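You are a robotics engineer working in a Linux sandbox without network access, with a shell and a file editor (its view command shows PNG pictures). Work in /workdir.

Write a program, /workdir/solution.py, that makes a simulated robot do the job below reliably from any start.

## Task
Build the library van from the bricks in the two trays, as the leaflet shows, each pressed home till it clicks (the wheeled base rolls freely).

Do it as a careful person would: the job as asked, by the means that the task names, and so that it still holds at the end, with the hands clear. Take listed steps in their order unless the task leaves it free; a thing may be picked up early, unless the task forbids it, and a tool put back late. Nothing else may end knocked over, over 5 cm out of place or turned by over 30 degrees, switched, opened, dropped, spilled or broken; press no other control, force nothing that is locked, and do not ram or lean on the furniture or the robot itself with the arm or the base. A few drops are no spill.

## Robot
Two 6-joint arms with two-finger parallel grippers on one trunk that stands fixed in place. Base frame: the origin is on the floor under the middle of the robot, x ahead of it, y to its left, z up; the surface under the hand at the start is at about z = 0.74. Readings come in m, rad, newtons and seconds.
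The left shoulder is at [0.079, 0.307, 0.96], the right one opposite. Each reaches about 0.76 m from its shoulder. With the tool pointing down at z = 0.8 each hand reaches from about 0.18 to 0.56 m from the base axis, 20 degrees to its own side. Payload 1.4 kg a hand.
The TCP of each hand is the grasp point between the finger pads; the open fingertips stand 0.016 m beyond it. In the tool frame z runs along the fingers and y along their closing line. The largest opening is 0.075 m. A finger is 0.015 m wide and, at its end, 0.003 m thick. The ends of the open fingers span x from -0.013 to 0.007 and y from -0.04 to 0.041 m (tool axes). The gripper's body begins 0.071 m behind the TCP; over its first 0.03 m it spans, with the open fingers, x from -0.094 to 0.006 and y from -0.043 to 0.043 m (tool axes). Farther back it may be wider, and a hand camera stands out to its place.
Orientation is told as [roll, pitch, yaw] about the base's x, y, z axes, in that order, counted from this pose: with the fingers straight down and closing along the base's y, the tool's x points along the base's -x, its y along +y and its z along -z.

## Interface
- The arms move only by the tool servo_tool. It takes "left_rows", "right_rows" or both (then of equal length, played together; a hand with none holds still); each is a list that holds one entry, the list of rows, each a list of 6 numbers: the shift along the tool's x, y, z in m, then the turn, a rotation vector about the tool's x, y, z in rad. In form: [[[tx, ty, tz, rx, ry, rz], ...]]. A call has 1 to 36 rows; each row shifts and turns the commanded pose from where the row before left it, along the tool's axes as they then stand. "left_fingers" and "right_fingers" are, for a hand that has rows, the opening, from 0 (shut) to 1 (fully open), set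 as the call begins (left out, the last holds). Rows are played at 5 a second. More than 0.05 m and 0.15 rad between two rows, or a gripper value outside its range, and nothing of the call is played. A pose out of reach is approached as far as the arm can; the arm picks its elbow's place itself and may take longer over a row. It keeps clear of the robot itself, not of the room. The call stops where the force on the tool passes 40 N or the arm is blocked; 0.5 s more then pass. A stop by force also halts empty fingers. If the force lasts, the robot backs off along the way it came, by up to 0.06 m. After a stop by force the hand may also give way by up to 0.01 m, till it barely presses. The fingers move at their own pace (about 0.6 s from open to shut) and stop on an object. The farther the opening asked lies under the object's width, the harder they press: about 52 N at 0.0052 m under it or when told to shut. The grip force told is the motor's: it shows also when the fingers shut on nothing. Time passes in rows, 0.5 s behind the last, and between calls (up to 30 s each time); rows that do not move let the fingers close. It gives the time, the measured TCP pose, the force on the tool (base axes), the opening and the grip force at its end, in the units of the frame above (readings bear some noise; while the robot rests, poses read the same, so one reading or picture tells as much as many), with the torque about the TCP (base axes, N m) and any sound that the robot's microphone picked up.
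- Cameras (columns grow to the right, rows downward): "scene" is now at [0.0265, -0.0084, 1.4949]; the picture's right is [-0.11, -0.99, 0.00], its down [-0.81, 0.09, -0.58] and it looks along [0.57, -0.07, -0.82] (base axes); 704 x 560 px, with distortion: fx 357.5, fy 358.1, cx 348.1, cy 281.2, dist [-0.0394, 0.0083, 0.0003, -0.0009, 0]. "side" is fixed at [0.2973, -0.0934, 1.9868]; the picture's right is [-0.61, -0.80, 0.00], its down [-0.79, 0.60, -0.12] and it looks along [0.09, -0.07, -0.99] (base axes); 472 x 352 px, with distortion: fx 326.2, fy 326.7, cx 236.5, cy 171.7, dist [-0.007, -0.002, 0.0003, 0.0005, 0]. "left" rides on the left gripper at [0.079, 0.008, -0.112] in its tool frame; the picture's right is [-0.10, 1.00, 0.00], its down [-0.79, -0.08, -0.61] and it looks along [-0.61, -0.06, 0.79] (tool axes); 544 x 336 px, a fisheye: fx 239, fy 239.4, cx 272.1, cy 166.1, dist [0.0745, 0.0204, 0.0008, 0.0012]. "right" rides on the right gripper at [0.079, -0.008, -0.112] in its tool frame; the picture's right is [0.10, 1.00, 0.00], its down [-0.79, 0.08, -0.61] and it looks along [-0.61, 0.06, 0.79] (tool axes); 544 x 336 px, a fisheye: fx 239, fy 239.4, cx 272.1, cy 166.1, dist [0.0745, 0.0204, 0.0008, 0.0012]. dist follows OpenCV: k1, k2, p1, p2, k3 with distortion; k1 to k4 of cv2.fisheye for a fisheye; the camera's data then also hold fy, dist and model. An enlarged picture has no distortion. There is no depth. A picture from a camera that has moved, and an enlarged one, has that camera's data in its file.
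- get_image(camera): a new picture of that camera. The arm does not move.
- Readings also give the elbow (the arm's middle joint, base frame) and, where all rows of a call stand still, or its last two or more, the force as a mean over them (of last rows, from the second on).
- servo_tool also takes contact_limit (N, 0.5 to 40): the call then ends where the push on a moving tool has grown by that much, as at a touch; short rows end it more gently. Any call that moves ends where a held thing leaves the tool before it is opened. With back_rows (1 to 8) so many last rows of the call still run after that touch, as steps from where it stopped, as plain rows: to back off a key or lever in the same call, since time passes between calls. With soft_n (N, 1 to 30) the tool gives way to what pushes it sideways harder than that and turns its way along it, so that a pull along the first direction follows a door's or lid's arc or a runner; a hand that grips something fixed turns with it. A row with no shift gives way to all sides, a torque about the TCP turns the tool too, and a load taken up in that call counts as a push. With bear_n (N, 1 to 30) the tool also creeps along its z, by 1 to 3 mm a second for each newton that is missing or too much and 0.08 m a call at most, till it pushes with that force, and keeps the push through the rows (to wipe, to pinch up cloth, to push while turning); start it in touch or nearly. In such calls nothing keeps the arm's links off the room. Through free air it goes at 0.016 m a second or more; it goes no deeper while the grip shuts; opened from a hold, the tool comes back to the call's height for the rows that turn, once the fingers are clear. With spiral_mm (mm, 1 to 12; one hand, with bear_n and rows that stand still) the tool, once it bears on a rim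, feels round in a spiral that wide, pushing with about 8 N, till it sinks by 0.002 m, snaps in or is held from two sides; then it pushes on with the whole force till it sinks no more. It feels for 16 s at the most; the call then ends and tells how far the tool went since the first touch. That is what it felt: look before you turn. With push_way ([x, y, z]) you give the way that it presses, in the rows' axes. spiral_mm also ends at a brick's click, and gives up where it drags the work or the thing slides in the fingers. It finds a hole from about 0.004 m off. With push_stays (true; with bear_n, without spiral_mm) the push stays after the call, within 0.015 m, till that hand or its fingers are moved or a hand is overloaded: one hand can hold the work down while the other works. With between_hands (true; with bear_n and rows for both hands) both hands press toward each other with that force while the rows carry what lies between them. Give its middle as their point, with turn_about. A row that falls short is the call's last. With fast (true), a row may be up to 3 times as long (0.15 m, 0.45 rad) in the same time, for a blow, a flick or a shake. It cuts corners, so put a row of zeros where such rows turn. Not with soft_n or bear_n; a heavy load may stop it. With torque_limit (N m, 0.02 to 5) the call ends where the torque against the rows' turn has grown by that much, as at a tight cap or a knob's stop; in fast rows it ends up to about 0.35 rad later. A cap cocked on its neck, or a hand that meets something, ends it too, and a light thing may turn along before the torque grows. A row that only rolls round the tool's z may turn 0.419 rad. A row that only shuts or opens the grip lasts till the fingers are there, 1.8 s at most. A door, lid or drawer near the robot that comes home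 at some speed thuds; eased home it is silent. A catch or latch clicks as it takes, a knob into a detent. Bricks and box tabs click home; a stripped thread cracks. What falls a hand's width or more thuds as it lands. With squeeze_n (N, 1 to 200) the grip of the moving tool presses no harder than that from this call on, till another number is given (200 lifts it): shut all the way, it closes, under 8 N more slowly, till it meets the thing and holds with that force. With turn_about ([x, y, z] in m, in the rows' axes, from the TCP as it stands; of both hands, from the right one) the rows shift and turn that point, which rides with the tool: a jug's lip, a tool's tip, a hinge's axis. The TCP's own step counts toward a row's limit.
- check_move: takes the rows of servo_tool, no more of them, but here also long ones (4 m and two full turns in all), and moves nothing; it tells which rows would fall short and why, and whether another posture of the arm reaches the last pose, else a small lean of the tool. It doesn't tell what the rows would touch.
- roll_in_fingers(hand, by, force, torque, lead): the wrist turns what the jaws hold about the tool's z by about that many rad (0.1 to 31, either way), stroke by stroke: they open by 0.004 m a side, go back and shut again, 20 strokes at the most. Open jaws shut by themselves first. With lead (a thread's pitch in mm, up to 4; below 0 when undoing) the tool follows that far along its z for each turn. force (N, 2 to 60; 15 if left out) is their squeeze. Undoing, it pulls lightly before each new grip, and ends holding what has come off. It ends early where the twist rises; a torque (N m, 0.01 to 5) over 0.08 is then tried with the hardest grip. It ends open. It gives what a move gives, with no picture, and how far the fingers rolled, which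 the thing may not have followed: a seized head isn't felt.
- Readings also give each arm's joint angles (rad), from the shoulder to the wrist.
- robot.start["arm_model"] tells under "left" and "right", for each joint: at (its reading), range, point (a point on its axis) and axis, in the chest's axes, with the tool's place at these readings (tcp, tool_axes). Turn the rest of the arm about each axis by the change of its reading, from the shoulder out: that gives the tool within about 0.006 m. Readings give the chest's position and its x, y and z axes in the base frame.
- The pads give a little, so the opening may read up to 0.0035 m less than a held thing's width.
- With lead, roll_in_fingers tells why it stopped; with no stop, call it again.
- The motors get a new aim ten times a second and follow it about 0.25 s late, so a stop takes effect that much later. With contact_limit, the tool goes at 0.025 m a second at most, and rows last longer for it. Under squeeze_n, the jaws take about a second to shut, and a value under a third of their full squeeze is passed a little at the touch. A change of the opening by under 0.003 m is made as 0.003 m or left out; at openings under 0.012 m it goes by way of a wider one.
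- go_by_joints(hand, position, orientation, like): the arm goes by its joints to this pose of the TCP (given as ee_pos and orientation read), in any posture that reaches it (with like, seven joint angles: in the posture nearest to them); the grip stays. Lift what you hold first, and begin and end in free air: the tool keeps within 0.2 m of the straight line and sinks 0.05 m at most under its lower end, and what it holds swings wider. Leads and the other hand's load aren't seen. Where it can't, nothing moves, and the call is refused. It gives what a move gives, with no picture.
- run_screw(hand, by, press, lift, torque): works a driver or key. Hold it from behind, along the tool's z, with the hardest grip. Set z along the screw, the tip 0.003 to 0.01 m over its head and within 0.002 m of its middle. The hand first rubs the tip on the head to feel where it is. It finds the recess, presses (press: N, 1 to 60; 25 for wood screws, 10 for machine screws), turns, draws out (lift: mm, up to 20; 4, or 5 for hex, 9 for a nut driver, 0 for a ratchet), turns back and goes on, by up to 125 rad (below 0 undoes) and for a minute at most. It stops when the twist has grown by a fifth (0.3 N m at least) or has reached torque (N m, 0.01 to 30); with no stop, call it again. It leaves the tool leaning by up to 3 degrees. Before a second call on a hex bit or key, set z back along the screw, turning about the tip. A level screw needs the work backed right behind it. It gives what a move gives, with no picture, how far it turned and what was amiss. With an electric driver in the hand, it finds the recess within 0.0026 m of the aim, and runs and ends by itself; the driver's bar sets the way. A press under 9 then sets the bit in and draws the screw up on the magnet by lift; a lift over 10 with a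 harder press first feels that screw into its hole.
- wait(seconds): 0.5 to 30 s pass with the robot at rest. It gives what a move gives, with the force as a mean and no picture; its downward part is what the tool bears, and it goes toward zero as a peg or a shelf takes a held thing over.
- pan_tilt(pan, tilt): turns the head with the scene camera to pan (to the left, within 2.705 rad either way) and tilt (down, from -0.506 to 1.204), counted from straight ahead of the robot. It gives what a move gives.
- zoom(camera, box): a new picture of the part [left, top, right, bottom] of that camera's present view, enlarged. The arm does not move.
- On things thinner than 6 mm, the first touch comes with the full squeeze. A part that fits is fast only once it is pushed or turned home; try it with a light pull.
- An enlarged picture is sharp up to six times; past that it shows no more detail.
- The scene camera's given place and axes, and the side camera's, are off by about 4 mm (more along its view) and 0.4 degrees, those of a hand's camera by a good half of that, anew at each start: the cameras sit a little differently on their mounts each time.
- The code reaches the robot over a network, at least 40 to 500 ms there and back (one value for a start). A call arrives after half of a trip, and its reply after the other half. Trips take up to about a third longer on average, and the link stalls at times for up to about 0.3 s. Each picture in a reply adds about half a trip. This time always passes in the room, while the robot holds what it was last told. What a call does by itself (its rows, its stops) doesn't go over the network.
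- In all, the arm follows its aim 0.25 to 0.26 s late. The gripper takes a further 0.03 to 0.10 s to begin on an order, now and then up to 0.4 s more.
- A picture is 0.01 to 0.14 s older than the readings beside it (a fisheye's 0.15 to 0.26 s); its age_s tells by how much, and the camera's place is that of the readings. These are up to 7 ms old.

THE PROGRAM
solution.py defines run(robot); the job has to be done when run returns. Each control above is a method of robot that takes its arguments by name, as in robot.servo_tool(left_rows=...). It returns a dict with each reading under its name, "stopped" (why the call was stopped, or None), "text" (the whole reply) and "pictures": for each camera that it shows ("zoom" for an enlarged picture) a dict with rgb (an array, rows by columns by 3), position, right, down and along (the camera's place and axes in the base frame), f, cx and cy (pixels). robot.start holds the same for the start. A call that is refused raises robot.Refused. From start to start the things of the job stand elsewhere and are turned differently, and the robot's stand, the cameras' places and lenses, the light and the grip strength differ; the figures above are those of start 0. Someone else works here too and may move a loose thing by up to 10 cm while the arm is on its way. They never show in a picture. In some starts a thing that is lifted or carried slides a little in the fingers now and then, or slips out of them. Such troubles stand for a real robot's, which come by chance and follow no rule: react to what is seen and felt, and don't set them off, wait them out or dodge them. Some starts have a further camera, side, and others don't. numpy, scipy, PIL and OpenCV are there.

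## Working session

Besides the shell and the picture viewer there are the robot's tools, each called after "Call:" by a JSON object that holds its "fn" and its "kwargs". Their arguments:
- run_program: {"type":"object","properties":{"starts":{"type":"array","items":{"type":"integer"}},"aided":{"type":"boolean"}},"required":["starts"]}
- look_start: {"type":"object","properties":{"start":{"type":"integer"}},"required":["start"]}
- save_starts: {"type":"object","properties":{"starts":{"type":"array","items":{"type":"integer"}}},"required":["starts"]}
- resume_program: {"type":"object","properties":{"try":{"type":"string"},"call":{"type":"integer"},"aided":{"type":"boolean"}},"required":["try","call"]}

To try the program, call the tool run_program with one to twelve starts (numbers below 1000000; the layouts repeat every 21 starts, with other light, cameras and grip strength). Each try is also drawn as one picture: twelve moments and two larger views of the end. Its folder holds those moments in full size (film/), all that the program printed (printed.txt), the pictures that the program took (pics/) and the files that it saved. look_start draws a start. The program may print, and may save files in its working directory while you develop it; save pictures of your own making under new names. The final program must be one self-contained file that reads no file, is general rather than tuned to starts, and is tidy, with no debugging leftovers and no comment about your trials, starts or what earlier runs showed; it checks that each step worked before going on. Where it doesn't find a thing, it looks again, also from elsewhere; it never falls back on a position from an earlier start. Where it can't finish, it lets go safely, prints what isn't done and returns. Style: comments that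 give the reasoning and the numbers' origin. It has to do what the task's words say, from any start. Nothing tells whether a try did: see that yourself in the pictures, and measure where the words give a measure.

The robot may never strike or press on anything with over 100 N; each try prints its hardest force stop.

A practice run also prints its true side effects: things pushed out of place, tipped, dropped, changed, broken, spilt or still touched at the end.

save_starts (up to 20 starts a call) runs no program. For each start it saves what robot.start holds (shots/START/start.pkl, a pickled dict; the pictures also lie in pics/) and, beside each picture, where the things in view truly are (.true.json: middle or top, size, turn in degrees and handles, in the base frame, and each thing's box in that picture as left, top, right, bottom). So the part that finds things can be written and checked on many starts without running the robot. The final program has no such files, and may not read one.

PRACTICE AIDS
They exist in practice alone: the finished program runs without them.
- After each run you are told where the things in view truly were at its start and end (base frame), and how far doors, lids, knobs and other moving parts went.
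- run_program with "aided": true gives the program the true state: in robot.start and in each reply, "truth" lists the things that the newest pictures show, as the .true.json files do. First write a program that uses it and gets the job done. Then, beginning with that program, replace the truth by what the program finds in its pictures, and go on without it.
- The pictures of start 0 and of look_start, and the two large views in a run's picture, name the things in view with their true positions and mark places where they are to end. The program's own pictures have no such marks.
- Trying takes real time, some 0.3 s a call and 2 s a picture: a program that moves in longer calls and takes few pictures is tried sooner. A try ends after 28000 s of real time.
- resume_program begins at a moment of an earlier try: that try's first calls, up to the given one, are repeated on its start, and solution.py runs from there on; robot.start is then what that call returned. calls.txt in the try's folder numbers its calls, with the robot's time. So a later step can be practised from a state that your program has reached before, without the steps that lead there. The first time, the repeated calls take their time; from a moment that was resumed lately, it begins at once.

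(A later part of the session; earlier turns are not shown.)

```bash
cd /workdir && cat src/80_mount.py
```

```text
# ---------------------------------------------------------------------------
# Mounting
# ---------------------------------------------------------------------------

HOVER = 4 * MM          # over the studs' tops, while the part is lined up
TOUCH = 3.8 * MM        # a part's height over its seat where it meets the studs
CATCH = 0.4 * MM        # how far off a part may be and still find the studs
CLUTCH = 3.0            # N that it takes for each stud
HARDEST = 33.0          # N; at 40 the arm stops by itself


class Aim:
    """Where to set a part, given that the pictures may be a little off and where it has missed.

    An outline reads a hair too small, so a part seems farther from the camera
    than it is: too low, and off along the view, which is the tool's x. Parts that sit on
    their studs read 1 mm off that way if they are one stud long, and 0.3 mm if four.
    """

    ERRORS = np.array(list(itertools.product(np.arange(-2.4, 2.41, 0.1) * MM, repeat=2)))

    def __init__(self, kind, view):
        self.view, self.misses = view, []
        studs = 2 * SHAPES[kind].high[:2].max() / PITCH
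        self.update((0.25 + 0.7 / studs ** 2) * MM)

    def catches(self, spots):
        distance = np.linalg.norm(spots[..., None, :] - self.ERRORS, axis=-1)
        return 1 / (1 + np.exp(np.minimum((distance - CATCH) / (0.07 * MM), 50)))

    def update(self, bias):
        along, across = self.ERRORS @ self.view + bias, self.ERRORS @ (self.view[1], -self.view[0])
        self.weights = (1 + ((along / (0.27 * MM)) ** 2 + (across / (0.15 * MM)) ** 2) / 4) ** -3
        for spot in self.misses:
            self.weights *= 1 - 0.85 * self.catches(spot)
        chances = [self.catches(spot) @ self.weights for spot in self.ERRORS]
        self.spot, self.best = self.ERRORS[np.argmax(chances)], max(chances)

    def promise(self, spot):
        """The chance at this spot as a share of the best chance."""
        return self.catches(spot) @ self.weights / self.best

    def missed(self, spot, height):
        """A part on top of its studs is 4.05 mm up, so the height that it reads tells how far off it is seen."""
        self.misses.append(spot)
        self.update(np.clip(0.35 * MM + 0.55 * (4.05 * MM - height), 0, 1.25 * MM))

    def met_neighbour(self, spot):
        """A part that touches its neighbour is just past its place."""
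        self.update(SIDE_GAP - spot @ self.view)


class Builder(Porter):
    """Sets the parts on the van."""

    def __init__(self, robot):
        super().__init__(robot)
        self.latched = (0, 0)   # how many of the mounted parts had clicked when so many pops had been heard
        self.owed = 0           # clicks that no pressing has brought about so far
        self.clicks_before = 0  # the newest part went on

    def room_to_mount(self, slot, tool, width):
        """Room for the gripper, with the tool at this pose in the slot's frame."""
        tool = self.van.frame @ slot.frame @ tool
        if self.builder.slack(tool) < 0.08:
            return -1.0
        obstacles = Obstacles(self.van.shape.solids.moved(self.van.frame))
        # A held part reads up to 2 mm low, and tips that open against studs pry the van apart.
        # Beside a plate the tips are level with its seat; it is enough that it gets halfway there.
        lowest = 2 * MM if slot.kind.startswith("plate") else -2 * MM
        return min(obstacles.room(tool @ shift(z=-back), opening)
                   for back in (lowest, 0.015) for opening in (width, min(FULL_OPENING, width + 6 * MM)))

    def grips_to_mount(self, slot):
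        """The grips with which a part can go into its slot."""
        grips = []
        for grip in upright_grips(slot.kind):
            room = self.room_to_mount(slot, grip.tool, grip.width)
            if room > 1.2 * MM:
                cost = grip.cost + max(0, 4 - room / MM)
                grips += [Grip(symmetry @ grip.tool, grip.width, cost) for symmetry in symmetries(slot.kind)]
        return sorted(grips, key=lambda grip: grip.cost)

    def hold_will_do(self, slot, hold):
        """Whether the part can go in as it is held."""
        room = self.room_to_mount(slot, inverse(hold), self.builder.opening + MM)
        return room > 0.5 * MM and -hold[2, 2] > math.cos(8 * DEG)

    def merit(self, slot, hold):
        """Room counts first, up to 4 mm; then the joints' slack."""
        room = self.room_to_mount(slot, inverse(hold), self.builder.opening + MM)
        return min(room / MM, 4) + self.builder.slack(self.van.frame @ slot.frame @ inverse(hold))

    def free_side(self, slot):
        """The way (slot's axes) that leads away from the part's neighbours; nil if it has none."""
        neighbours = self.van.shape.bodies.moved(inverse(slot.frame))
        points = box_points(SHAPES[slot.kind].box.hulls[0], 4 * MM)
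        points = points[points[:, 2] > 2 * MM]
        ways = np.array([(x, y, 0) for x in (-1, 0, 1) for y in (-1, 0, 1)])
        blocked = np.array([neighbours.distance(points + 1.5 * MM * way).min() < 0 for way in ways])
        return unit(-ways[blocked].sum(0))

    def measure(self, slot):
        """The held part's pose in its slot's frame, from one picture that shows both."""
        hand, van, shape = self.builder, self.van, SHAPES[slot.kind]
        around = apply(van.frame @ slot.frame, box_corners((-0.03, -0.03, 0), (0.03, 0.03, 0)))
        picture = hand.look(np.vstack([apply(hand.tool @ hand.hold, shape.corners), around]), 4 * MM)
        fingers = hand.finger_screens()
        screens = fingers + van.shape.bodies.moved(shift(z=-2 * MM) @ van.frame)
        part = refine(picture, shape, hand.tool @ hand.hold, [0.002] * 3 + [0.008] * 3, 1.2 * MM, screens)
        if part.score < 0.7 * hand.hold_score:      # it may have slid in the fingers
            part = max(part, self.fit_held(hand, picture, screens), key=lambda fit: fit.score)
        screens = fingers + shape.solids.moved(part.frame)
        level = flat(*van.frame[:3, 3], yaw_of(van.frame))
        spread = [0.004] * 3 + [0.008, 0.008, 0.03]
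        # A stud's inner rim can be taken for its outer one, and a press bends the arm by
        # some millimetres, so the fit starts from several places.
        guesses = [van.frame] + [part.frame @ shift(z=-height) @ inverse(slot.frame) for height in (0, TOUCH)]
        guesses += [match for _, match in search(
            picture, van.shape, [shift(z=z * MM) @ van.frame for z in (-1.5, 0, 1.5)], 6 * MM, screens, 0.6 * MM)]
        fit = max((refine(picture, van.shape, guess, spread, 1.5 * MM, screens, level) for guess in guesses),
                  key=lambda fit: fit.score)
        fit = refine(picture, van.shape, fit.frame, spread, 0.8 * MM, screens, level)
        seen = inverse(fit.frame @ slot.frame) @ part.frame
        note("measure", seen=seen, scores=np.array([part.score, fit.score]), van=inverse(van.frame) @ fit.frame,
             force=hand.force, picture=picture, shapes=[(shape, part.frame), (van.shape, fit.frame)],
             screens=[fingers, screens], keep=(slot.kind, len(self.mounted), slot.frame, hand.tool, hand.opening))
        if part.score < 0.18 or fit.score < 0.12:
            raise Trouble(f"the {hand.held} or the van is not where it was")
        hand.hold, hand.hold_score = inverse(hand.tool) @ part.frame, part.score
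        van.frame, van.seen_as = fit.frame, None
        return seen

    def rates(self, slot, joints):
        """How each joint shifts and turns the held part, in the slot's axes."""
        hand, axes = self.builder, (self.van.frame @ slot.frame)[:3, :3]
        rates = hand.link.jacobian(hand.true_joints(joints), hand.hold[:3, 3])
        return np.vstack([axes.T @ rates[:3], axes.T @ rates[3:]])

    def come_down(self, slot, away):
        """Bring the part to just over its slot, with the wrist drawn back from the neighbours.

        Gives the ways in which the wrist's joints are to come on from there.
        """
        hand, van = self.builder, self.van
        lean = spin(*np.cross((0, 0, 1), away) * 0.3 * DEG)     # its top must not meet a neighbour first
        height = van.shape.high[2] - slot.frame[2, 3] + 9 * MM
        for attempt in range(4):
            landing = hand.joints_for(van.frame @ slot.frame @ shift(z=TOUCH) @ lean @ inverse(hand.hold))
            rates, ways = self.rates(slot, landing), np.zeros(6)
            ways[WRIST] = np.where(away @ rates[:3, WRIST] > 0, -1, 1)
            goal = landing - ways * RUN_UP
            goal[SHOULDER] += (HOVER + STUD_HEIGHT - TOUCH) / rates[2, SHOULDER]
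            low = hand.tool_at(goal)
            high = shift(z=max(height - HOVER - STUD_HEIGHT, 0.012)) @ low
            if attempt and np.linalg.norm((hand.tool - high)[:2, 3]) < (1 + 0.5 * attempt) * MM:
                break
            hand.poise(high, low)
            self.measure(slot)
        hand.glide(shift(z=low[2, 3] - hand.tool[2, 3]) @ hand.tool, step=0.005)
        return ways

    def line_up(self, slot, ways, aim, away):
        """Shift the part with the wrist until the shoulder alone would set it on its studs.

        The wrist's joints are the finest, as they are nearest. Each stops up to half
        a millimetre off by chance, so those that are off go back and come again.
        Gives the spot where it will land and its height, or None if it has to come down anew.
        """
        hand, gaps = self.builder, []
        lever = np.linalg.norm(SHAPES[slot.kind].high[:2] - PITCH / 2 + SIDE_GAP)    # of its farthest studs
        for attempt in range(25):
            seen, rates = twist_of(self.measure(slot)), self.rates(slot, hand.joints)
            drop = rates[:, SHOULDER] / rates[2, SHOULDER]
            landing, rates = seen - drop * (seen[2] - TOUCH), rates - np.outer(drop, rates[2])
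            # If it comes no nearer to a neighbour on the camera's side, it is pushing the van along.
            gaps = gaps[-2:] + [(aim.spot - landing[:2]) @ aim.view]
            if away[:2] @ aim.view < -0.5 and len(gaps) == 3 and min(gaps) > 0.4 * MM > np.ptp(gaps):
                note("NEIGHBOUR", gaps=np.array(gaps) * 1e3)
                aim.met_neighbour(landing[:2])
            miss, askew = landing - np.r_[aim.spot, 0, 0, 0, 0], abs(landing[5]) * lever > (0.16 + 0.005 * attempt) * MM
            note("  land at", at=pose_of(landing), promise=float(aim.promise(landing[:2])))
            if not askew and aim.promise(landing[:2]) > 0.85 - 0.015 * attempt:
                return landing[:2], seen[2]
            moving, wanted = (WRIST, [0, 1, 5]) if askew else (WRIST[:2], [0, 1])
            change = np.zeros(6)
            change[moving] = -np.linalg.solve(rates[np.ix_(wanted, moving)], miss[wanted])
            if (np.linalg.norm((landing + rates @ change)[3:5]) > 1.5 * DEG
                    or not 1.2 * MM < seen[2] - STUD_HEIGHT < 3 * HOVER):
                return None
            shifts = np.abs(change) * np.linalg.norm(rates[:2], axis=0)
            again = (ways != 0) if askew else shifts >= min(0.15 * MM, shifts.max())
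            hand.settle(hand.joints + change, ways * again)
        return None

    def sink(self, slot, height):
        """Set the held part down and press. Gives the height at which it stays if it misses its studs, else None.

        A part that has found them yields to about 2.4 mm over its seat and then
        drops; one that has missed them stays at about 4 mm. Small parts can read
        up to 2 mm low, so only the drop counts while there is force to spare.
        """
        hand, least, clicks = self.builder, CLUTCH * len(studs_under(slot)) + 3, self.sounds["click"]
        hand.touch(hand.hold[:3, 3], height - 3 * MM)
        for force in hand.presses(hand.hold[:3, 3], sorted({min(least * more, HARDEST) for more in (1, 1.5, 2.2)})):
            height = self.height_of(slot)
            if height < 1.2 * MM or height > 3.3 * MM or self.sounds["click"] > clicks:
                break
        hand.relax()
        # The arm has sprung back, so the van's place is read anew, which also gives a second opinion.
        down = self.height_of(slot) < 3.3 * MM and height < (2.8 if force == HARDEST else 1.5) * MM
        return None if down or self.sounds["click"] > clicks and not self.owed else height

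    def height_of(self, slot):
        """Of a part on its slot. One that can't be made out counts as down, as lifting it might lift the van."""
        try:
            return self.measure(slot)[2, 3]
        except Trouble:
            return 0.0

    def lift_off(self, slot):
        """Raise a part that seems to have missed its studs; False if it is on them after all."""
        hand = self.builder
        lift = np.eye(6)[SHOULDER] * (HOVER + MM) / self.rates(slot, hand.joints)[2, SHOULDER]
        hand.follow(joint_path(hand.joints, hand.joints + lift))
        if self.height_of(slot) > TOUCH - MM:
            return True
        note("STUCK")
        hand.touch(hand.hold[:3, 3], HOVER + MM)
        hand.relax()
        return False

    def pressing_places(self, slot):
        """How the fingertips can press on a part's free studs: the tool's pose in the van's frame,
        the opening, and the tool's point that pushes.

        First over the middle of the studs that hold the part, then toward their corners.
        A push behind the rear axle would tip the van up and shoot it forward. There one
        tip pushes, and the other waits a millimetre over the studs three rows ahead.
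        """
        hand, van, high, places = self.builder, self.van, SHAPES[slot.kind].high, []
        obstacles = Obstacles(van.shape.solids)
        studs = apply(inverse(slot.frame), van.shape.studs) + (0, 0, STUD_HEIGHT)
        studs = studs[np.abs(studs[:, 2] - high[2]) < MM]
        own = studs[(np.abs(studs) < high + MM).all(1)]
        middles = sorted({tuple(((a + b) / 2).round(4)) for a in own for b in own})
        stances = np.array([(-0.5, 0.5), (0, 0), (0, 3), (-3, 0)]) * PITCH      # of the two tips
        for middle, yaw, stance in itertools.product(middles, range(0, 360, 90), stances):
            axes, aside = pose(pointing(yaw * DEG), middle), stance.mean()
            # A tip lies across one stud, or bridges the gap between two.
            tips = [apply(inverse(axes), studs)[:, :2] - (0, y) for y in stance]
            tips = [near[(np.abs(near) < (9 * MM, MM)).all(1), 0] for near in tips]
            between_axles = np.abs(apply(slot.frame @ axes, [(0, y, 0) for y in stance])[:, 0]) < AXLE - 5 * MM
            if not between_axles.any() or not all(len(near) and abs(near.mean()) < MM for near in tips):
                continue
            tool = slot.frame @ axes @ spin(x=-1.2 * DEG * np.sign(aside)) @ shift(y=aside, z=-FINGERTIP)
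            opening = max(0, np.ptp(stance) - FINGER[0, 1])
            if hand.slack(van.frame @ tool) > 0.08 and obstacles.room(tool @ shift(z=-3 * MM), opening, 0) > 2 * MM:
                roll = abs(hand.joints_for(van.frame @ tool)[5] - hand.joints[5])
                places.append((np.array(middle[:2]), (roll + (opening == 0)) * MM + abs(aside),
                               tool, opening, (0, -aside, FINGERTIP)))
        holding = studs_under(slot)[:, :2]
        targets = [holding.mean(0)] + [0.4 * holding.mean(0) + 0.6 * holding[(holding @ way).argmax()]
                                       for way in ((1, 0.9), (-1, -0.9), (1, -0.9), (-1, 0.9))]
        chosen = [np.argmin([np.linalg.norm(middle - target) + cost for middle, cost, *_ in places])
                  for target in targets if places]
        return [places[index][2:] for index in dict.fromkeys(chosen)]

    def unlatched(self):
        return len(self.mounted) - self.sounds["click"] + self.sounds["pop"] - self.owed

    def press_on(self, slot, tool, opening, point):
        """Press with the fingertips, harder and harder until nothing is left unlatched."""
        hand, van = self.builder, self.van
        note("FINISH", slot=str(slot), at=inverse(slot.frame) @ tool, opening=opening)
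        self.travel(hand, hand.joints_for(van.frame @ tool @ shift(z=-0.022)), opening)
        for attempt in range(4):
            self.locate(hand, van, 6 * MM)
            miss = (inverse(van.frame @ tool) @ hand.tool)[:3, 3]
            note("  over", miss=miss * 1e3)
            if miss[2] > -0.016 and np.abs(miss[:2]).max() < (1.2 + 0.4 * attempt) * MM:
                break
            hand.poise(van.frame @ tool @ shift(z=-0.009), van.frame @ tool)
        hand.glide(van.frame @ tool, step=0.004, free=False)
        hand.touch(point, 0)
        # Behind the axle the wrist also has to keep the van from rolling out from under it.
        hardest = HARDEST if abs(apply(tool, point)[0]) < AXLE - 5 * MM else 24
        least = min(CLUTCH * len(studs_under(slot)) + 3, hardest - 4)
        for force in hand.presses(point, (least, (least + hardest) / 2, hardest)):
            in_the_air = hand.force[2] < 0.5 * force - 4 and not hand.stopped
            if self.unlatched() <= 0 or in_the_air:
                break
        hand.relax()
        hand.glide(van.frame @ tool @ shift(z=-0.022) if in_the_air else hand.tool @ shift(z=-0.022))
        van.seen_as = None
        if in_the_air:
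            raise Trouble(f"the fingertips did not bear on the {slot}")

    def latch(self):
        """Press on the parts that may be unlatched, the newest first, until each has clicked.

        A part that is held is mostly a little tilted and goes down without
        latching. Under the fingertips it is free to lie flat.
        """
        for attempt, index in itertools.product(range(5), reversed(range(len(self.mounted)))):
            count, pops = self.latched
            if self.unlatched() > 0 and (index >= count or self.sounds["pop"] > pops):
                for place in self.pressing_places(self.mounted[index])[attempt:attempt + 1]:
                    self.press_on(self.mounted[index], *place)
        note("LATCHED", left=self.unlatched())
        if self.latched[0] < len(self.mounted) and self.sounds["click"] == self.clicks_before:
            # The newest part has not clicked at all, so it only lies there and has to go on anew.
            slot = self.mounted.pop()
            self.parts.append(Part(slot.colour, slot.kind, self.van.frame @ slot.frame @ shift(z=TOUCH)))
            self.van.shape = SHAPES["base"]
            for slot in self.mounted:
                self.van.shape = self.van.shape.joined(SHAPES[slot.kind], slot.frame)
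        self.latched, self.owed = (len(self.mounted), self.sounds["pop"]), self.owed + self.unlatched()

    def mount(self, slot):
        hand, van, part = self.builder, self.van, self.builder.held
        note("MOUNT", slot=str(slot))
        above = van.frame @ slot.frame @ shift(z=van.shape.high[2] - slot.frame[2, 3] + 0.025)
        self.travel(hand, hand.joints_for(above @ inverse(hand.hold)))
        self.check_hold(hand)
        self.locate(hand, van, 0.012)
        away, aim, ways = self.free_side(slot), Aim(slot.kind, unit(hand.hold[0, :2])), None
        self.clicks_before = self.sounds["click"]
        for _ in range(14):
            if ways is None:
                if not self.hold_will_do(slot, hand.hold):
                    raise Trouble(f"the {part} has slid too far in the fingers")
                ways = self.come_down(slot, away)
            lined_up = self.line_up(slot, ways, aim, away)
            if lined_up is None:
                hand.glide(shift(z=van.shape.high[2] - slot.frame[2, 3] + 3 * MM) @ hand.tool)
                ways = None
            else:
                spot, height = lined_up
                height = self.sink(slot, height)
                if height is None or not self.lift_off(slot):
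                    break
                note("MISSED", spot=spot * 1e3)
                aim.missed(spot, height)
            self.locate(hand, van, 6 * MM)      # it may have rolled
        else:
            raise Trouble(f"the {part} does not find its studs")
        note("SEATED", spot=spot * 1e3, view=hand.hold[0, :2])
        self.parts.remove(part)
        self.mounted.append(slot)
        van.shape = van.shape.joined(part.shape, slot.frame)
        self.let_go(hand, hand.opening + 8 * MM)
        self.locate(hand, van, 8 * MM)
        self.latch()

    def advance(self, slot, parts):
        """One move toward having the slot filled with one of these parts."""
        hand, grips = self.builder, self.grips_to_mount(slot)
        if not grips:
            raise Trouble(f"the place of the {slot} is out of reach")
        for part in parts:
            if part.rest:
                return self.turn_over(part)
        ways = [(*way, part) for part in parts
                for way in itertools.islice(self.ways_to_take(part, [hand], grips, self.obstacles(part)), 4)]
        if not ways:
            part = min(parts, key=lambda part: self.nearest_hand(part).link.reach(part.middle))
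            return self.bring(part, lambda obstacles: self.places_for_builder(part, grips, obstacles), grips)
        _, _, grip, part = min(ways, key=lambda way: way[0])
        self.pick(hand, part, grip)
        # The part's frame is turned to suit the slot, as far as that leaves the part as it is.
        holds = [hold for hold in hand.hold @ symmetries(slot.kind) if self.hold_will_do(slot, hold)]
        if not holds:
            return self.set_aside(hand, grips)
        hand.hold = max(holds, key=lambda hold: self.merit(slot, hold))
        return self.mount(slot)
```

```bash
cd /workdir && cat src/60_work.py src/90_run.py
```

```text
# ---------------------------------------------------------------------------
# Handling single parts
# ---------------------------------------------------------------------------

PARKED = np.array([-0.5, -0.1, 1.62, 1.3, 1.57, 0])     # either arm; clear of the head's view
FIRST_LOOK, LAST_LOOK = 0.055, 0.026    # how far behind its grip the tool stands when it looks
WIDEST_LOOK = 0.04                      # a part that is farther from its place is left to the scene camera
LEAST_ROOM = 2.5 * MM                   # beside a finger: the arm stops within about 1.5 mm


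class Bench:
    """The table with what is on it, and the two hands that work there."""

    def __init__(self, robot):
        self.robot = robot
        self.sounds = collections.Counter()     # a brick clicks as it latches, and pops if it comes loose again
        self.hands = [Hand(robot, name, self.sounds) for name in ("left", "right")]
        self.failures = []                      # (hand, tool's pose) of the grips that have gone wrong
        self.furniture, self.van, self.parts, self.mounted = None, None, [], []

    def obstacles(self, *ignored, loose=True):
        solids = self.furniture.solids
        for part in self.parts:
            if part not in ignored and (loose or part is self.van):
                solids += (part.shape.solids if part is self.van else part.shape.box).moved(part.frame)
        return Obstacles(solids)

    @staticmethod
    def raised(hand, joints, height):
        """Joint angles that hold the tool as these do, but at least that high and, if need be, nearer."""
        tool = hand.tool_at(joints)
        inward = (hand.link.points[0] - tool[:3, 3]) * (1, 1, 0)
        tool = shift(z=max(0, TABLE + height - tool[2, 3])) @ tool
        lifted = hand.joints_for(np.array([shift(*inward * share) @ tool for share in np.arange(0, 0.5, 0.03)]))
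        reached = hand.link.slack(lifted) > 0.01
        return lifted[reached.argmax()] if reached.any() else joints - (0, 2 * height, 0, 0, 0, 0)

    @staticmethod
    def way_room(hand, path, obstacles):
        room, load = np.inf, box_points(hand.held.shape.box.hulls[0], 0.008) if hand.held else None
        for joints in path:
            tool = hand.tool_at(joints)
            room = min(room, obstacles.room(tool, hand.opening if hand.held else FULL_OPENING),
                       tool[2, 3] - FINGERTIP - TABLE)
            if hand.held:
                points = apply(tool @ hand.hold, load)
                room = min(room, obstacles.distance(points).min(), points[:, 2].min() - TABLE)
        return room

    def travel(self, hand, goal, fingers=None):
        """Go to these joint angles by the lowest of a few ways that keeps clear."""
        for other in self.hands:
            if other is not hand and np.abs(goal - PARKED).max() > 0.05:
                self.park(other)
        start, obstacles = hand.joints, self.obstacles(hand.held)
        enough = min(0.018, 0.8 * self.way_room(hand, [start, goal], obstacles))
        routes = [[]] + [[self.raised(hand, start, height), self.raised(hand, goal, height)]
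                         for height in (0.09, 0.12, 0.16, 0.2)]
        routes.append([routes[-1][0], np.r_[(start[0] + goal[0]) / 2, PARKED[1:5], (start[5] + goal[5]) / 2],
                       routes[-1][1]])
        ways = []
        for stations in routes:
            path = joint_path(start, *stations, goal)
            fine = np.linspace(np.array([start] + path[:-1]), np.array(path), 3)[1:].reshape(-1, 6)
            ways.append((self.way_room(hand, fine, obstacles), path))
            if ways[-1][0] >= enough:
                break
        room, path = max(ways, key=lambda way: way[0])
        note("travel", hand=hand.name, route=len(ways), room=room * 1e3)
        hand.follow(path, fingers)

    def park(self, hand):
        if np.abs(hand.joints - PARKED).max() > 0.05:
            if self.furniture is None:
                hand.follow(joint_path(hand.joints, PARKED))
            else:
                self.travel(hand, PARKED)

    def screens(self, hand, target):
        """All that may hide the target from the hand's camera."""
        solids = hand.finger_screens()
        for part in self.parts:
            if part not in (target, hand.held) and np.linalg.norm(part.middle - target.middle) < 0.13:
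                solids += part.shape.bodies.moved(part.frame)
        if hand.held not in (None, target):
            solids += hand.held.shape.solids.moved(hand.tool @ hand.hold)
        return solids

    def locate(self, hand, part, reach):
        """Find a part near its last place in a close-up, and note where it is."""
        rough = len(hand.sightings) < 2     # the hand's errors are still unknown
        reach = max(reach, 0.025 * rough)
        picture = hand.look(apply(part.frame, part.shape.corners), reach)
        screens = self.screens(hand, part)
        spread = [0.01] * 3 + [0.1] * 3 if rough or part.perched else lying_spread(0.005, 0.005, 0.02, 0.1)
        fit = fit_near(picture, part.shape, part.frame, reach, spread, screens)
        if part is self.van:
            fit = in_right_row(picture, part.shape, fit, spread, screens)
        elif reach > 8 * MM and fit.score < 0.42:
            # A fair fit scores more. The part may have been turned or, less likely, lie on another side.
            others = [refine(picture, part.shape, other.frame, spread, 1.2 * MM, screens)
                      for other in self.matches_in(picture, part, part.middle, part.bottom, screens)[:3]]
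            fit = max([fit] + [other for other in others if other.score > 0.33],
                      key=lambda fit: evidence_of(fit) * (2 if part.shape.rest_at(fit.frame) == part.rest else 1))
        note("locate", hand=hand.name, part=str(part), score=fit.score, miss=inverse(part.frame) @ fit.frame,
             picture=picture, shapes=[(part.shape, fit.frame)], screens=screens, keep=(part.colour, part.kind, part.frame, reach, rough, screens.hulls, len(self.mounted)))
        if fit.score < (0.2 if part is self.van else 0.25) or not self.has_colour(picture, part, fit.frame, screens):
            if reach < WIDEST_LOOK:
                part.seen_as = None
                self.locate(hand, part, WIDEST_LOOK)
                return
            if part is not self.van:
                self.parts.remove(part)
            raise Trouble(f"the {part} is not where it was")
        if np.abs(fit.frame - part.frame)[:3, :3].max() > 0.3:
            part.frame, part.seen_as = fit.frame, None
            raise Rethink(f"the {part} lies otherwise than was thought")
        if part.perched:
            part.frame = fit.frame
            return
        moved = np.linalg.norm((fit.frame - part.frame)[:2, 3]) > (0.03 if rough else 0.012)
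        if part.seen_as is None or moved:
            vagueness = (0.03 if moved else 5 * MM,) * 2 + (1.0,)
            part.seen_as = (self.furniture.settled(part.shape, part.frame), vagueness, object())
        part.frame = hand.learn(fit.frame, part is self.van, *part.seen_as)

    @staticmethod
    def colour_in(picture, colour):
        return colour_mask(colour, *hue_saturation_value(picture.smooth, np.percentile(picture.smooth, 80)), True)

    def has_colour(self, picture, part, frame, screens):
        """Whether what lies there has the part's colour; the one-by-two bricks differ in nothing else."""
        if part.colour not in HUES:
            return True
        inside = silhouette(picture, part.shape.bodies.moved(frame))
        return (inside & (self.colour_in(picture, part.colour) | silhouette(picture, screens))).sum() > inside.sum() / 3

    def matches_in(self, picture, part, point, height, screens):
        """How the part may lie, on any side, near a point on that level; the likeliest first."""
        pixel = picture.project(np.r_[point[:2], height + 0.01])[0]
        matches = matches_near(picture, self.colour_in(picture, part.colour), part.on_each_side(),
                               pixel, 0.025, lambda _: height, screens)
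        return sorted((match for match in matches if not match.overlaps(self.van)), key=lambda match: -match.evidence)

    @staticmethod
    def opening_for(tool, width, obstacles):
        """The opening that leaves the fingers most room on both sides, and that room."""
        best = (-1, 0)
        for gap in (7 * MM, 4.5 * MM, 3 * MM):
            opening = min(FULL_OPENING, width + 2 * gap)
            room = obstacles.room(tool, opening)
            if room > 0:
                room = min(room, *(obstacles.room(tool @ shift(z=-back), opening) for back in (0.02, 0.045)))
            best = max(best, (min(room, (opening - width) / 2), opening))
            if room > gap:
                break
        return best[::-1]

    def pick(self, hand, part, grip):
        note("PICK", hand=hand.name, part=str(part), cost=grip.cost, reach=float(hand.link.reach(part.middle)))
        self.travel(hand, hand.joints_for(part.frame @ grip.tool @ shift(z=-FIRST_LOOK)), FULL_OPENING)
        self.locate(hand, part, 0.015)
        opening, room = self.opening_for(part.frame @ grip.tool, grip.width, self.obstacles(part))
        self.failures.append((hand, part.frame @ grip.tool))
        if room < LEAST_ROOM - MM or hand.slack(part.frame @ grip.tool) < 0.03:
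            raise Rethink(f"the {part} has to be taken in another way")
        for attempt in range(6):
            tool = part.frame @ grip.tool
            hand.poise(tool @ shift(z=-LAST_LOOK), tool, opening)
            self.locate(hand, part, 5 * MM)
            miss = twist_of(inverse(part.frame @ grip.tool) @ hand.tool)
            note("  above", miss=pose_of(miss), room=room * 1e3)
            if np.abs(miss[:2]).max() < (1.2 + 0.3 * attempt) * MM:
                break
        # Down along the tool, with the joints that have no part in that left alone.
        tool = part.frame @ grip.tool
        low = apply(tool, (0, 0, FINGERTIP))[2] < part.bottom + 3 * MM
        hand.glide(hand.tool @ shift(z=MM * low - miss[2]), step=0.006, free=not low)
        for attempt in range(4):
            miss = (inverse(tool) @ hand.tool)[:3, 3]
            note("  at grip", miss=inverse(tool) @ hand.tool, force=hand.force)
            if (np.abs(miss) < np.array([3, 4, 2.5]) * MM + 0.7 * attempt * MM).all():
                break
            hand.glide(tool, step=0.002, free=not low)
        else:
            raise Trouble(f"the {hand.name} hand does not get to the {part}")
        hand.set_fingers(0)
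        note("  shut", miss=inverse(tool) @ hand.tool, force=hand.force, opening=hand.opening)
        if hand.opening < NOTHING_HELD:
            raise Trouble(f"the fingers missed the {part}")
        hold, part.seen_as = inverse(hand.tool) @ part.frame, None
        hand.held, hand.hold, hand.taken_at = part, squared(hold, part.shape), hand.tool
        up = shift(z=0.03) @ hand.tool
        hand.glide(up if hand.slack(up) > 0.01 else hand.tool @ shift(z=-0.04))
        self.check_hold(hand, hold)
        self.failures.pop()

    @staticmethod
    def fit_held(hand, picture, screens, *other_holds):
        """Search for the part in the fingers. Between the pads it can only slide and tip."""
        shape, tool = hand.held.shape, hand.tool
        middle = apply(hand.hold, shape.middle)
        sight = unit((middle - hand.mount[:3, 3]) * (1, 0, 1))
        tipped = [shift(*middle + sight * depth * MM) @ spin(y=tip * DEG) @ shift(*-middle) @ hand.hold
                  for depth in (-10, -5, 0, 5, 10) for tip in (-20, -10, 0, 10, 20)]
        # Seen from the side, a brick looks much the same when it is tipped, so what is expected counts for more.
        guesses = [(1.15, tool @ hold) for hold in (hand.hold, *other_holds)] + [
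            (1, match) for _, match in search(picture, shape, list(tool @ tipped), 0.012, screens, lying=False)[:4]]
        spread = [0.004] * 3 + [0.06] * 3
        _, fit = max(((weight, refine(picture, shape, guess, spread, 3 * MM, screens)) for weight, guess in guesses),
                     key=lambda pair: pair[0] * pair[1].score * pair[1].count)
        return refine(picture, shape, fit.frame, spread, 1.2 * MM, screens)

    def check_hold(self, hand, *other_holds):
        """See how the part sits in the fingers."""
        part = hand.held
        part.frame = hand.tool @ hand.hold
        picture, screens = hand.look(apply(part.frame, part.shape.corners), 8 * MM), self.screens(hand, part)
        fit = self.fit_held(hand, picture, screens, *other_holds)
        note("hold", score=fit.score, miss=inverse(hand.tool @ hand.hold) @ fit.frame, picture=picture, opening=hand.opening,
             shapes=[(part.shape, fit.frame)], screens=screens, hold=hand.hold, keep=(part.kind, hand.tool))
        if fit.score < 0.2:
            raise Trouble(f"the {part} does not sit in the fingers as it should")
        hand.hold, hand.hold_score = inverse(hand.tool) @ fit.frame, fit.score

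    def landing(self, hand, frame, planned):
        """The tool's pose that gives the held part that pose, though it may have slid or tipped since the plan
        was made. Without room for that, the part is set down as it hangs."""
        shape, tool = hand.held.shape, frame @ inverse(hand.hold)
        if hand.slack(tool) > 0.02 and self.obstacles(hand.held).room(tool, hand.opening) > MM:
            return tool
        return shape.set_on(apply(frame, shape.corners)[:, 2].min(), planned @ hand.hold) @ inverse(hand.hold)

    def put_down(self, hand, frame, planned):
        part, tool = hand.held, self.landing(hand, frame, planned)
        note("PUT", hand=hand.name, part=str(part), at=frame)
        above = shift(z=0.025) @ tool
        self.travel(hand, hand.joints_for(above if hand.slack(above) > 0 else tool @ shift(z=-0.035)))
        with contextlib.suppress(Trouble):      # what can't be made out is set down by feel
            self.check_hold(hand)
        tool = self.landing(hand, frame, planned)
        # The aim lies 3 mm under the surface, as the height is only known that well.
        hand.glide(shift(z=-3 * MM) @ tool, step=0.005, free=False)
        note("  down", miss=inverse(tool) @ hand.tool, force=hand.force)
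        part.frame = self.furniture.settled(part.shape, hand.tool @ hand.hold)
        self.let_go(hand, self.opening_for(hand.tool, hand.opening, self.obstacles(part))[0])
        self.locate(hand, part, 9 * MM)

    @staticmethod
    def let_go(hand, opening):
        hand.held = None
        hand.set_fingers(opening)
        hand.glide(hand.tool @ shift(z=-0.045))


# ---------------------------------------------------------------------------
# The job
# ---------------------------------------------------------------------------

# Besides the troubles that the steps tell of, a fit can break down on a picture that shows too little.
SETBACKS = (Trouble, ValueError, IndexError, cv2.error)


class Job(Builder):
    """Follows the leaflet, and starts over from what it sees whenever a step goes wrong."""

    def open_slots(self):
        """What is still to be mounted, in order: from the rear, and from the builder's side.

        So each part has its neighbours on one side or in one corner only. What stands
        behind the rear axle comes last, as pressing on it needs studs of the same height ahead.
        """
        side = 0 if self.builder is None else apply(inverse(self.van.frame), self.builder.link.points[0])[1]
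        return [slot for step in LEAFLET
                for slot in sorted(step, key=lambda slot: (slot.u <= -3, slot.u, -side * slot.v))
                if slot not in self.mounted]

    def missing(self):
        """Models of the parts that are still needed and have not been found."""
        counts = collections.Counter((slot.colour, slot.kind) for slot in self.open_slots())
        counts.subtract((part.colour, part.kind) for part in self.parts)
        return [Part(*name) for name in counts.elements()]

    def parts_for(self, slot):
        return [part for part in self.parts if (part.colour, part.kind) == (slot.colour, slot.kind)]

    def survey(self):
        """Find the van and all loose parts with the scene camera."""
        for hand in self.hands:
            self.park(hand)
        self.hands[0].read(self.robot.pan_tilt(pan=0, tilt=1.0))
        if self.furniture is None:
            self.furniture = Furniture(self.robot.get_image(camera="scene")["pictures"]["scene"])
        tiles = [self.robot.zoom(camera="scene", box=[x, y, x + 190, y + 151])["pictures"]["zoom"]
                 for x in (20, 180, 340, 500) for y in (150, 270)]
        view = Overview(Picture(stitch(tiles, self.furniture.work_space())), self.furniture)
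        vans = view.find([Part("black", "base", shape=self.van and self.van.shape)])
        if not vans:
            raise Trouble("the van is not to be seen")
        # What lies on the van can't be told from it in this view.
        self.van, self.parts = vans[0], vans + [part for part in self.parts if part.perched and part is not self.van]
        self.parts += view.find(self.missing())
        note("SURVEY", missing=[str(p) for p in self.missing()], lying=[str(p) for p in self.parts if p.rest],
             picture=view.picture, shapes=[(part.shape, part.frame) for part in self.parts])

    def look_from_above(self, hand, spot):
        """Hold the camera 0.3 m over a spot, best on its far side, where the head does not see."""
        views = [(yaw, pose(pointing(yaw * DEG, tilt * DEG), (*spot, TABLE)) @ shift(x=-0.03, z=-0.2))
                 for yaw in range(0, 360, 30) for tilt in (0, 25, -25)]
        _, tool = max(views, key=lambda view: min(hand.slack(view[1]), 0.15) - abs(view[0] - 180) / 3000)
        self.travel(hand, hand.joints_for(tool), FULL_OPENING)

    def search_table(self):
        """Look for what is missing with the hands' cameras: around the van first, then all over the table."""
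        for hand in sorted(self.hands, key=lambda hand: hand is not self.builder):
            side = np.sign(hand.link.points[0, 1])
            for spot in [self.van.middle[:2]] + [(x, side * y) for y in (0.12, 0.4) for x in (0.36, 0.56)]:
                self.look_from_above(hand, spot)
                if len(hand.sightings) < 2:
                    self.locate(hand, self.van, 0.025)
                view = Overview(hand.look(np.array([(*spot, TABLE)]), 0.2), self.furniture, self.parts)
                self.parts += view.find(self.missing())
                note("SEARCH", missing=[str(p) for p in self.missing()], picture=view.picture,
                     shapes=[(part.shape, part.frame) for part in self.parts])
                if not self.missing():
                    return

    def seek_on_van(self, hand, part):
        """See whether a part that has slipped out over the van has come to lie on it."""
        van = self.van
        if van.shape.box.distance(apply(inverse(van.frame), [(*part.middle[:2], TABLE + 0.02)]))[0] > 0.01:
            return
        self.locate(hand, van, 0.012)
        picture = hand.look(np.array([part.middle]), 0.07)
        screens = hand.finger_screens()
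        matches = [match for height in np.unique(van.shape.studs[:, 2].round(4)) + van.frame[2, 3] + TOUCH
                   for match in self.matches_in(picture, part, part.middle, height, screens)]
        best = max(matches, key=lambda match: match.evidence, default=None)
        note("SEEK", evidence=[round(m.evidence) for m in matches[:12]], picture=picture,
             shapes=[(best.shape, best.frame)] if best else [])
        if best and best.evidence > 15:
            self.parts.append(best)

    def recover(self):
        """Get the hands empty and clear of the table."""
        for hand in self.hands:
            part = hand.held
            if part and hand.opening > NOTHING_HELD:
                hand.glide(shift(z=0.03) @ hand.tool)
                self.set_aside(hand)
            elif part:
                part.frame = hand.tool @ hand.hold
                self.let_go(hand, 0.03)
                if part is not self.van:
                    self.parts.remove(part)
                    hand.set_fingers(FULL_OPENING)
                    self.seek_on_van(hand, part)
            elif hand.tool[2, 3] < TABLE + 0.2:
                self.let_go(hand, hand.opening + 0.01)

    def listen(self):
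        """A part under strain can pop out of its latch some 15 s later, so the last ones get time for that."""
        self.park(self.builder)
        self.builder.read(self.robot.wait(seconds=30))
        if self.owed:
            self.latched, self.owed = (0, 0), 0
        return self.unlatched() <= 0

    def step(self):
        """The next move; True once there is nothing more to do."""
        if self.builder is None:
            for hand in self.hands:
                hand.find_own_fingers()
            self.choose_site()
        if self.prepare_site():
            return False
        if self.unlatched() > 0:
            self.latch()
            return False
        if not self.open_slots():
            return self.listen()
        slot = self.open_slots()[0]
        if not self.parts_for(slot):
            self.search_table()
        if not self.parts_for(slot):
            raise Trouble(f"no {slot.colour} {slot.kind} is to be seen")
        self.advance(slot, self.parts_for(slot))
        return False

    def work(self):
        troubles, moves, known, done = 0, 0, self.van is not None, False
        while not done and troubles < 6 and moves < (30 if self.open_slots() else 6):
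            checkpoint(self)
            mounted, moves = len(self.mounted), moves + 1
            try:
                if not known:
                    self.recover()
                    self.survey()
                    known = True
                done = self.step()
            except (*SETBACKS, self.robot.Refused) as trouble:
                note("TROUBLE", what=str(trouble) if isinstance(trouble, Trouble) else __import__("traceback").format_exc())
                print(f"Starting the step anew: {trouble}.")
                if not isinstance(trouble, Rethink) or any(hand.held for hand in self.hands):
                    troubles, known = troubles + 1, False
            if len(self.mounted) > mounted:
                troubles = moves = 0
        self.finish()

    def finish(self):
        """Leave the hands empty and clear, and tell what is not done."""
        for _ in range(3):
            with contextlib.suppress(*SETBACKS, self.robot.Refused):
                self.recover()
                for hand in self.hands:
                    self.park(hand)
                break
        for slot in self.open_slots():
            print(f"Not done: the {slot} is not mounted.")
        if self.unlatched() + self.owed > 0:
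            print(f"Not done: {self.unlatched() + self.owed} of the mounted parts have not clicked.")


def run(robot):
    Job(robot).work()
```

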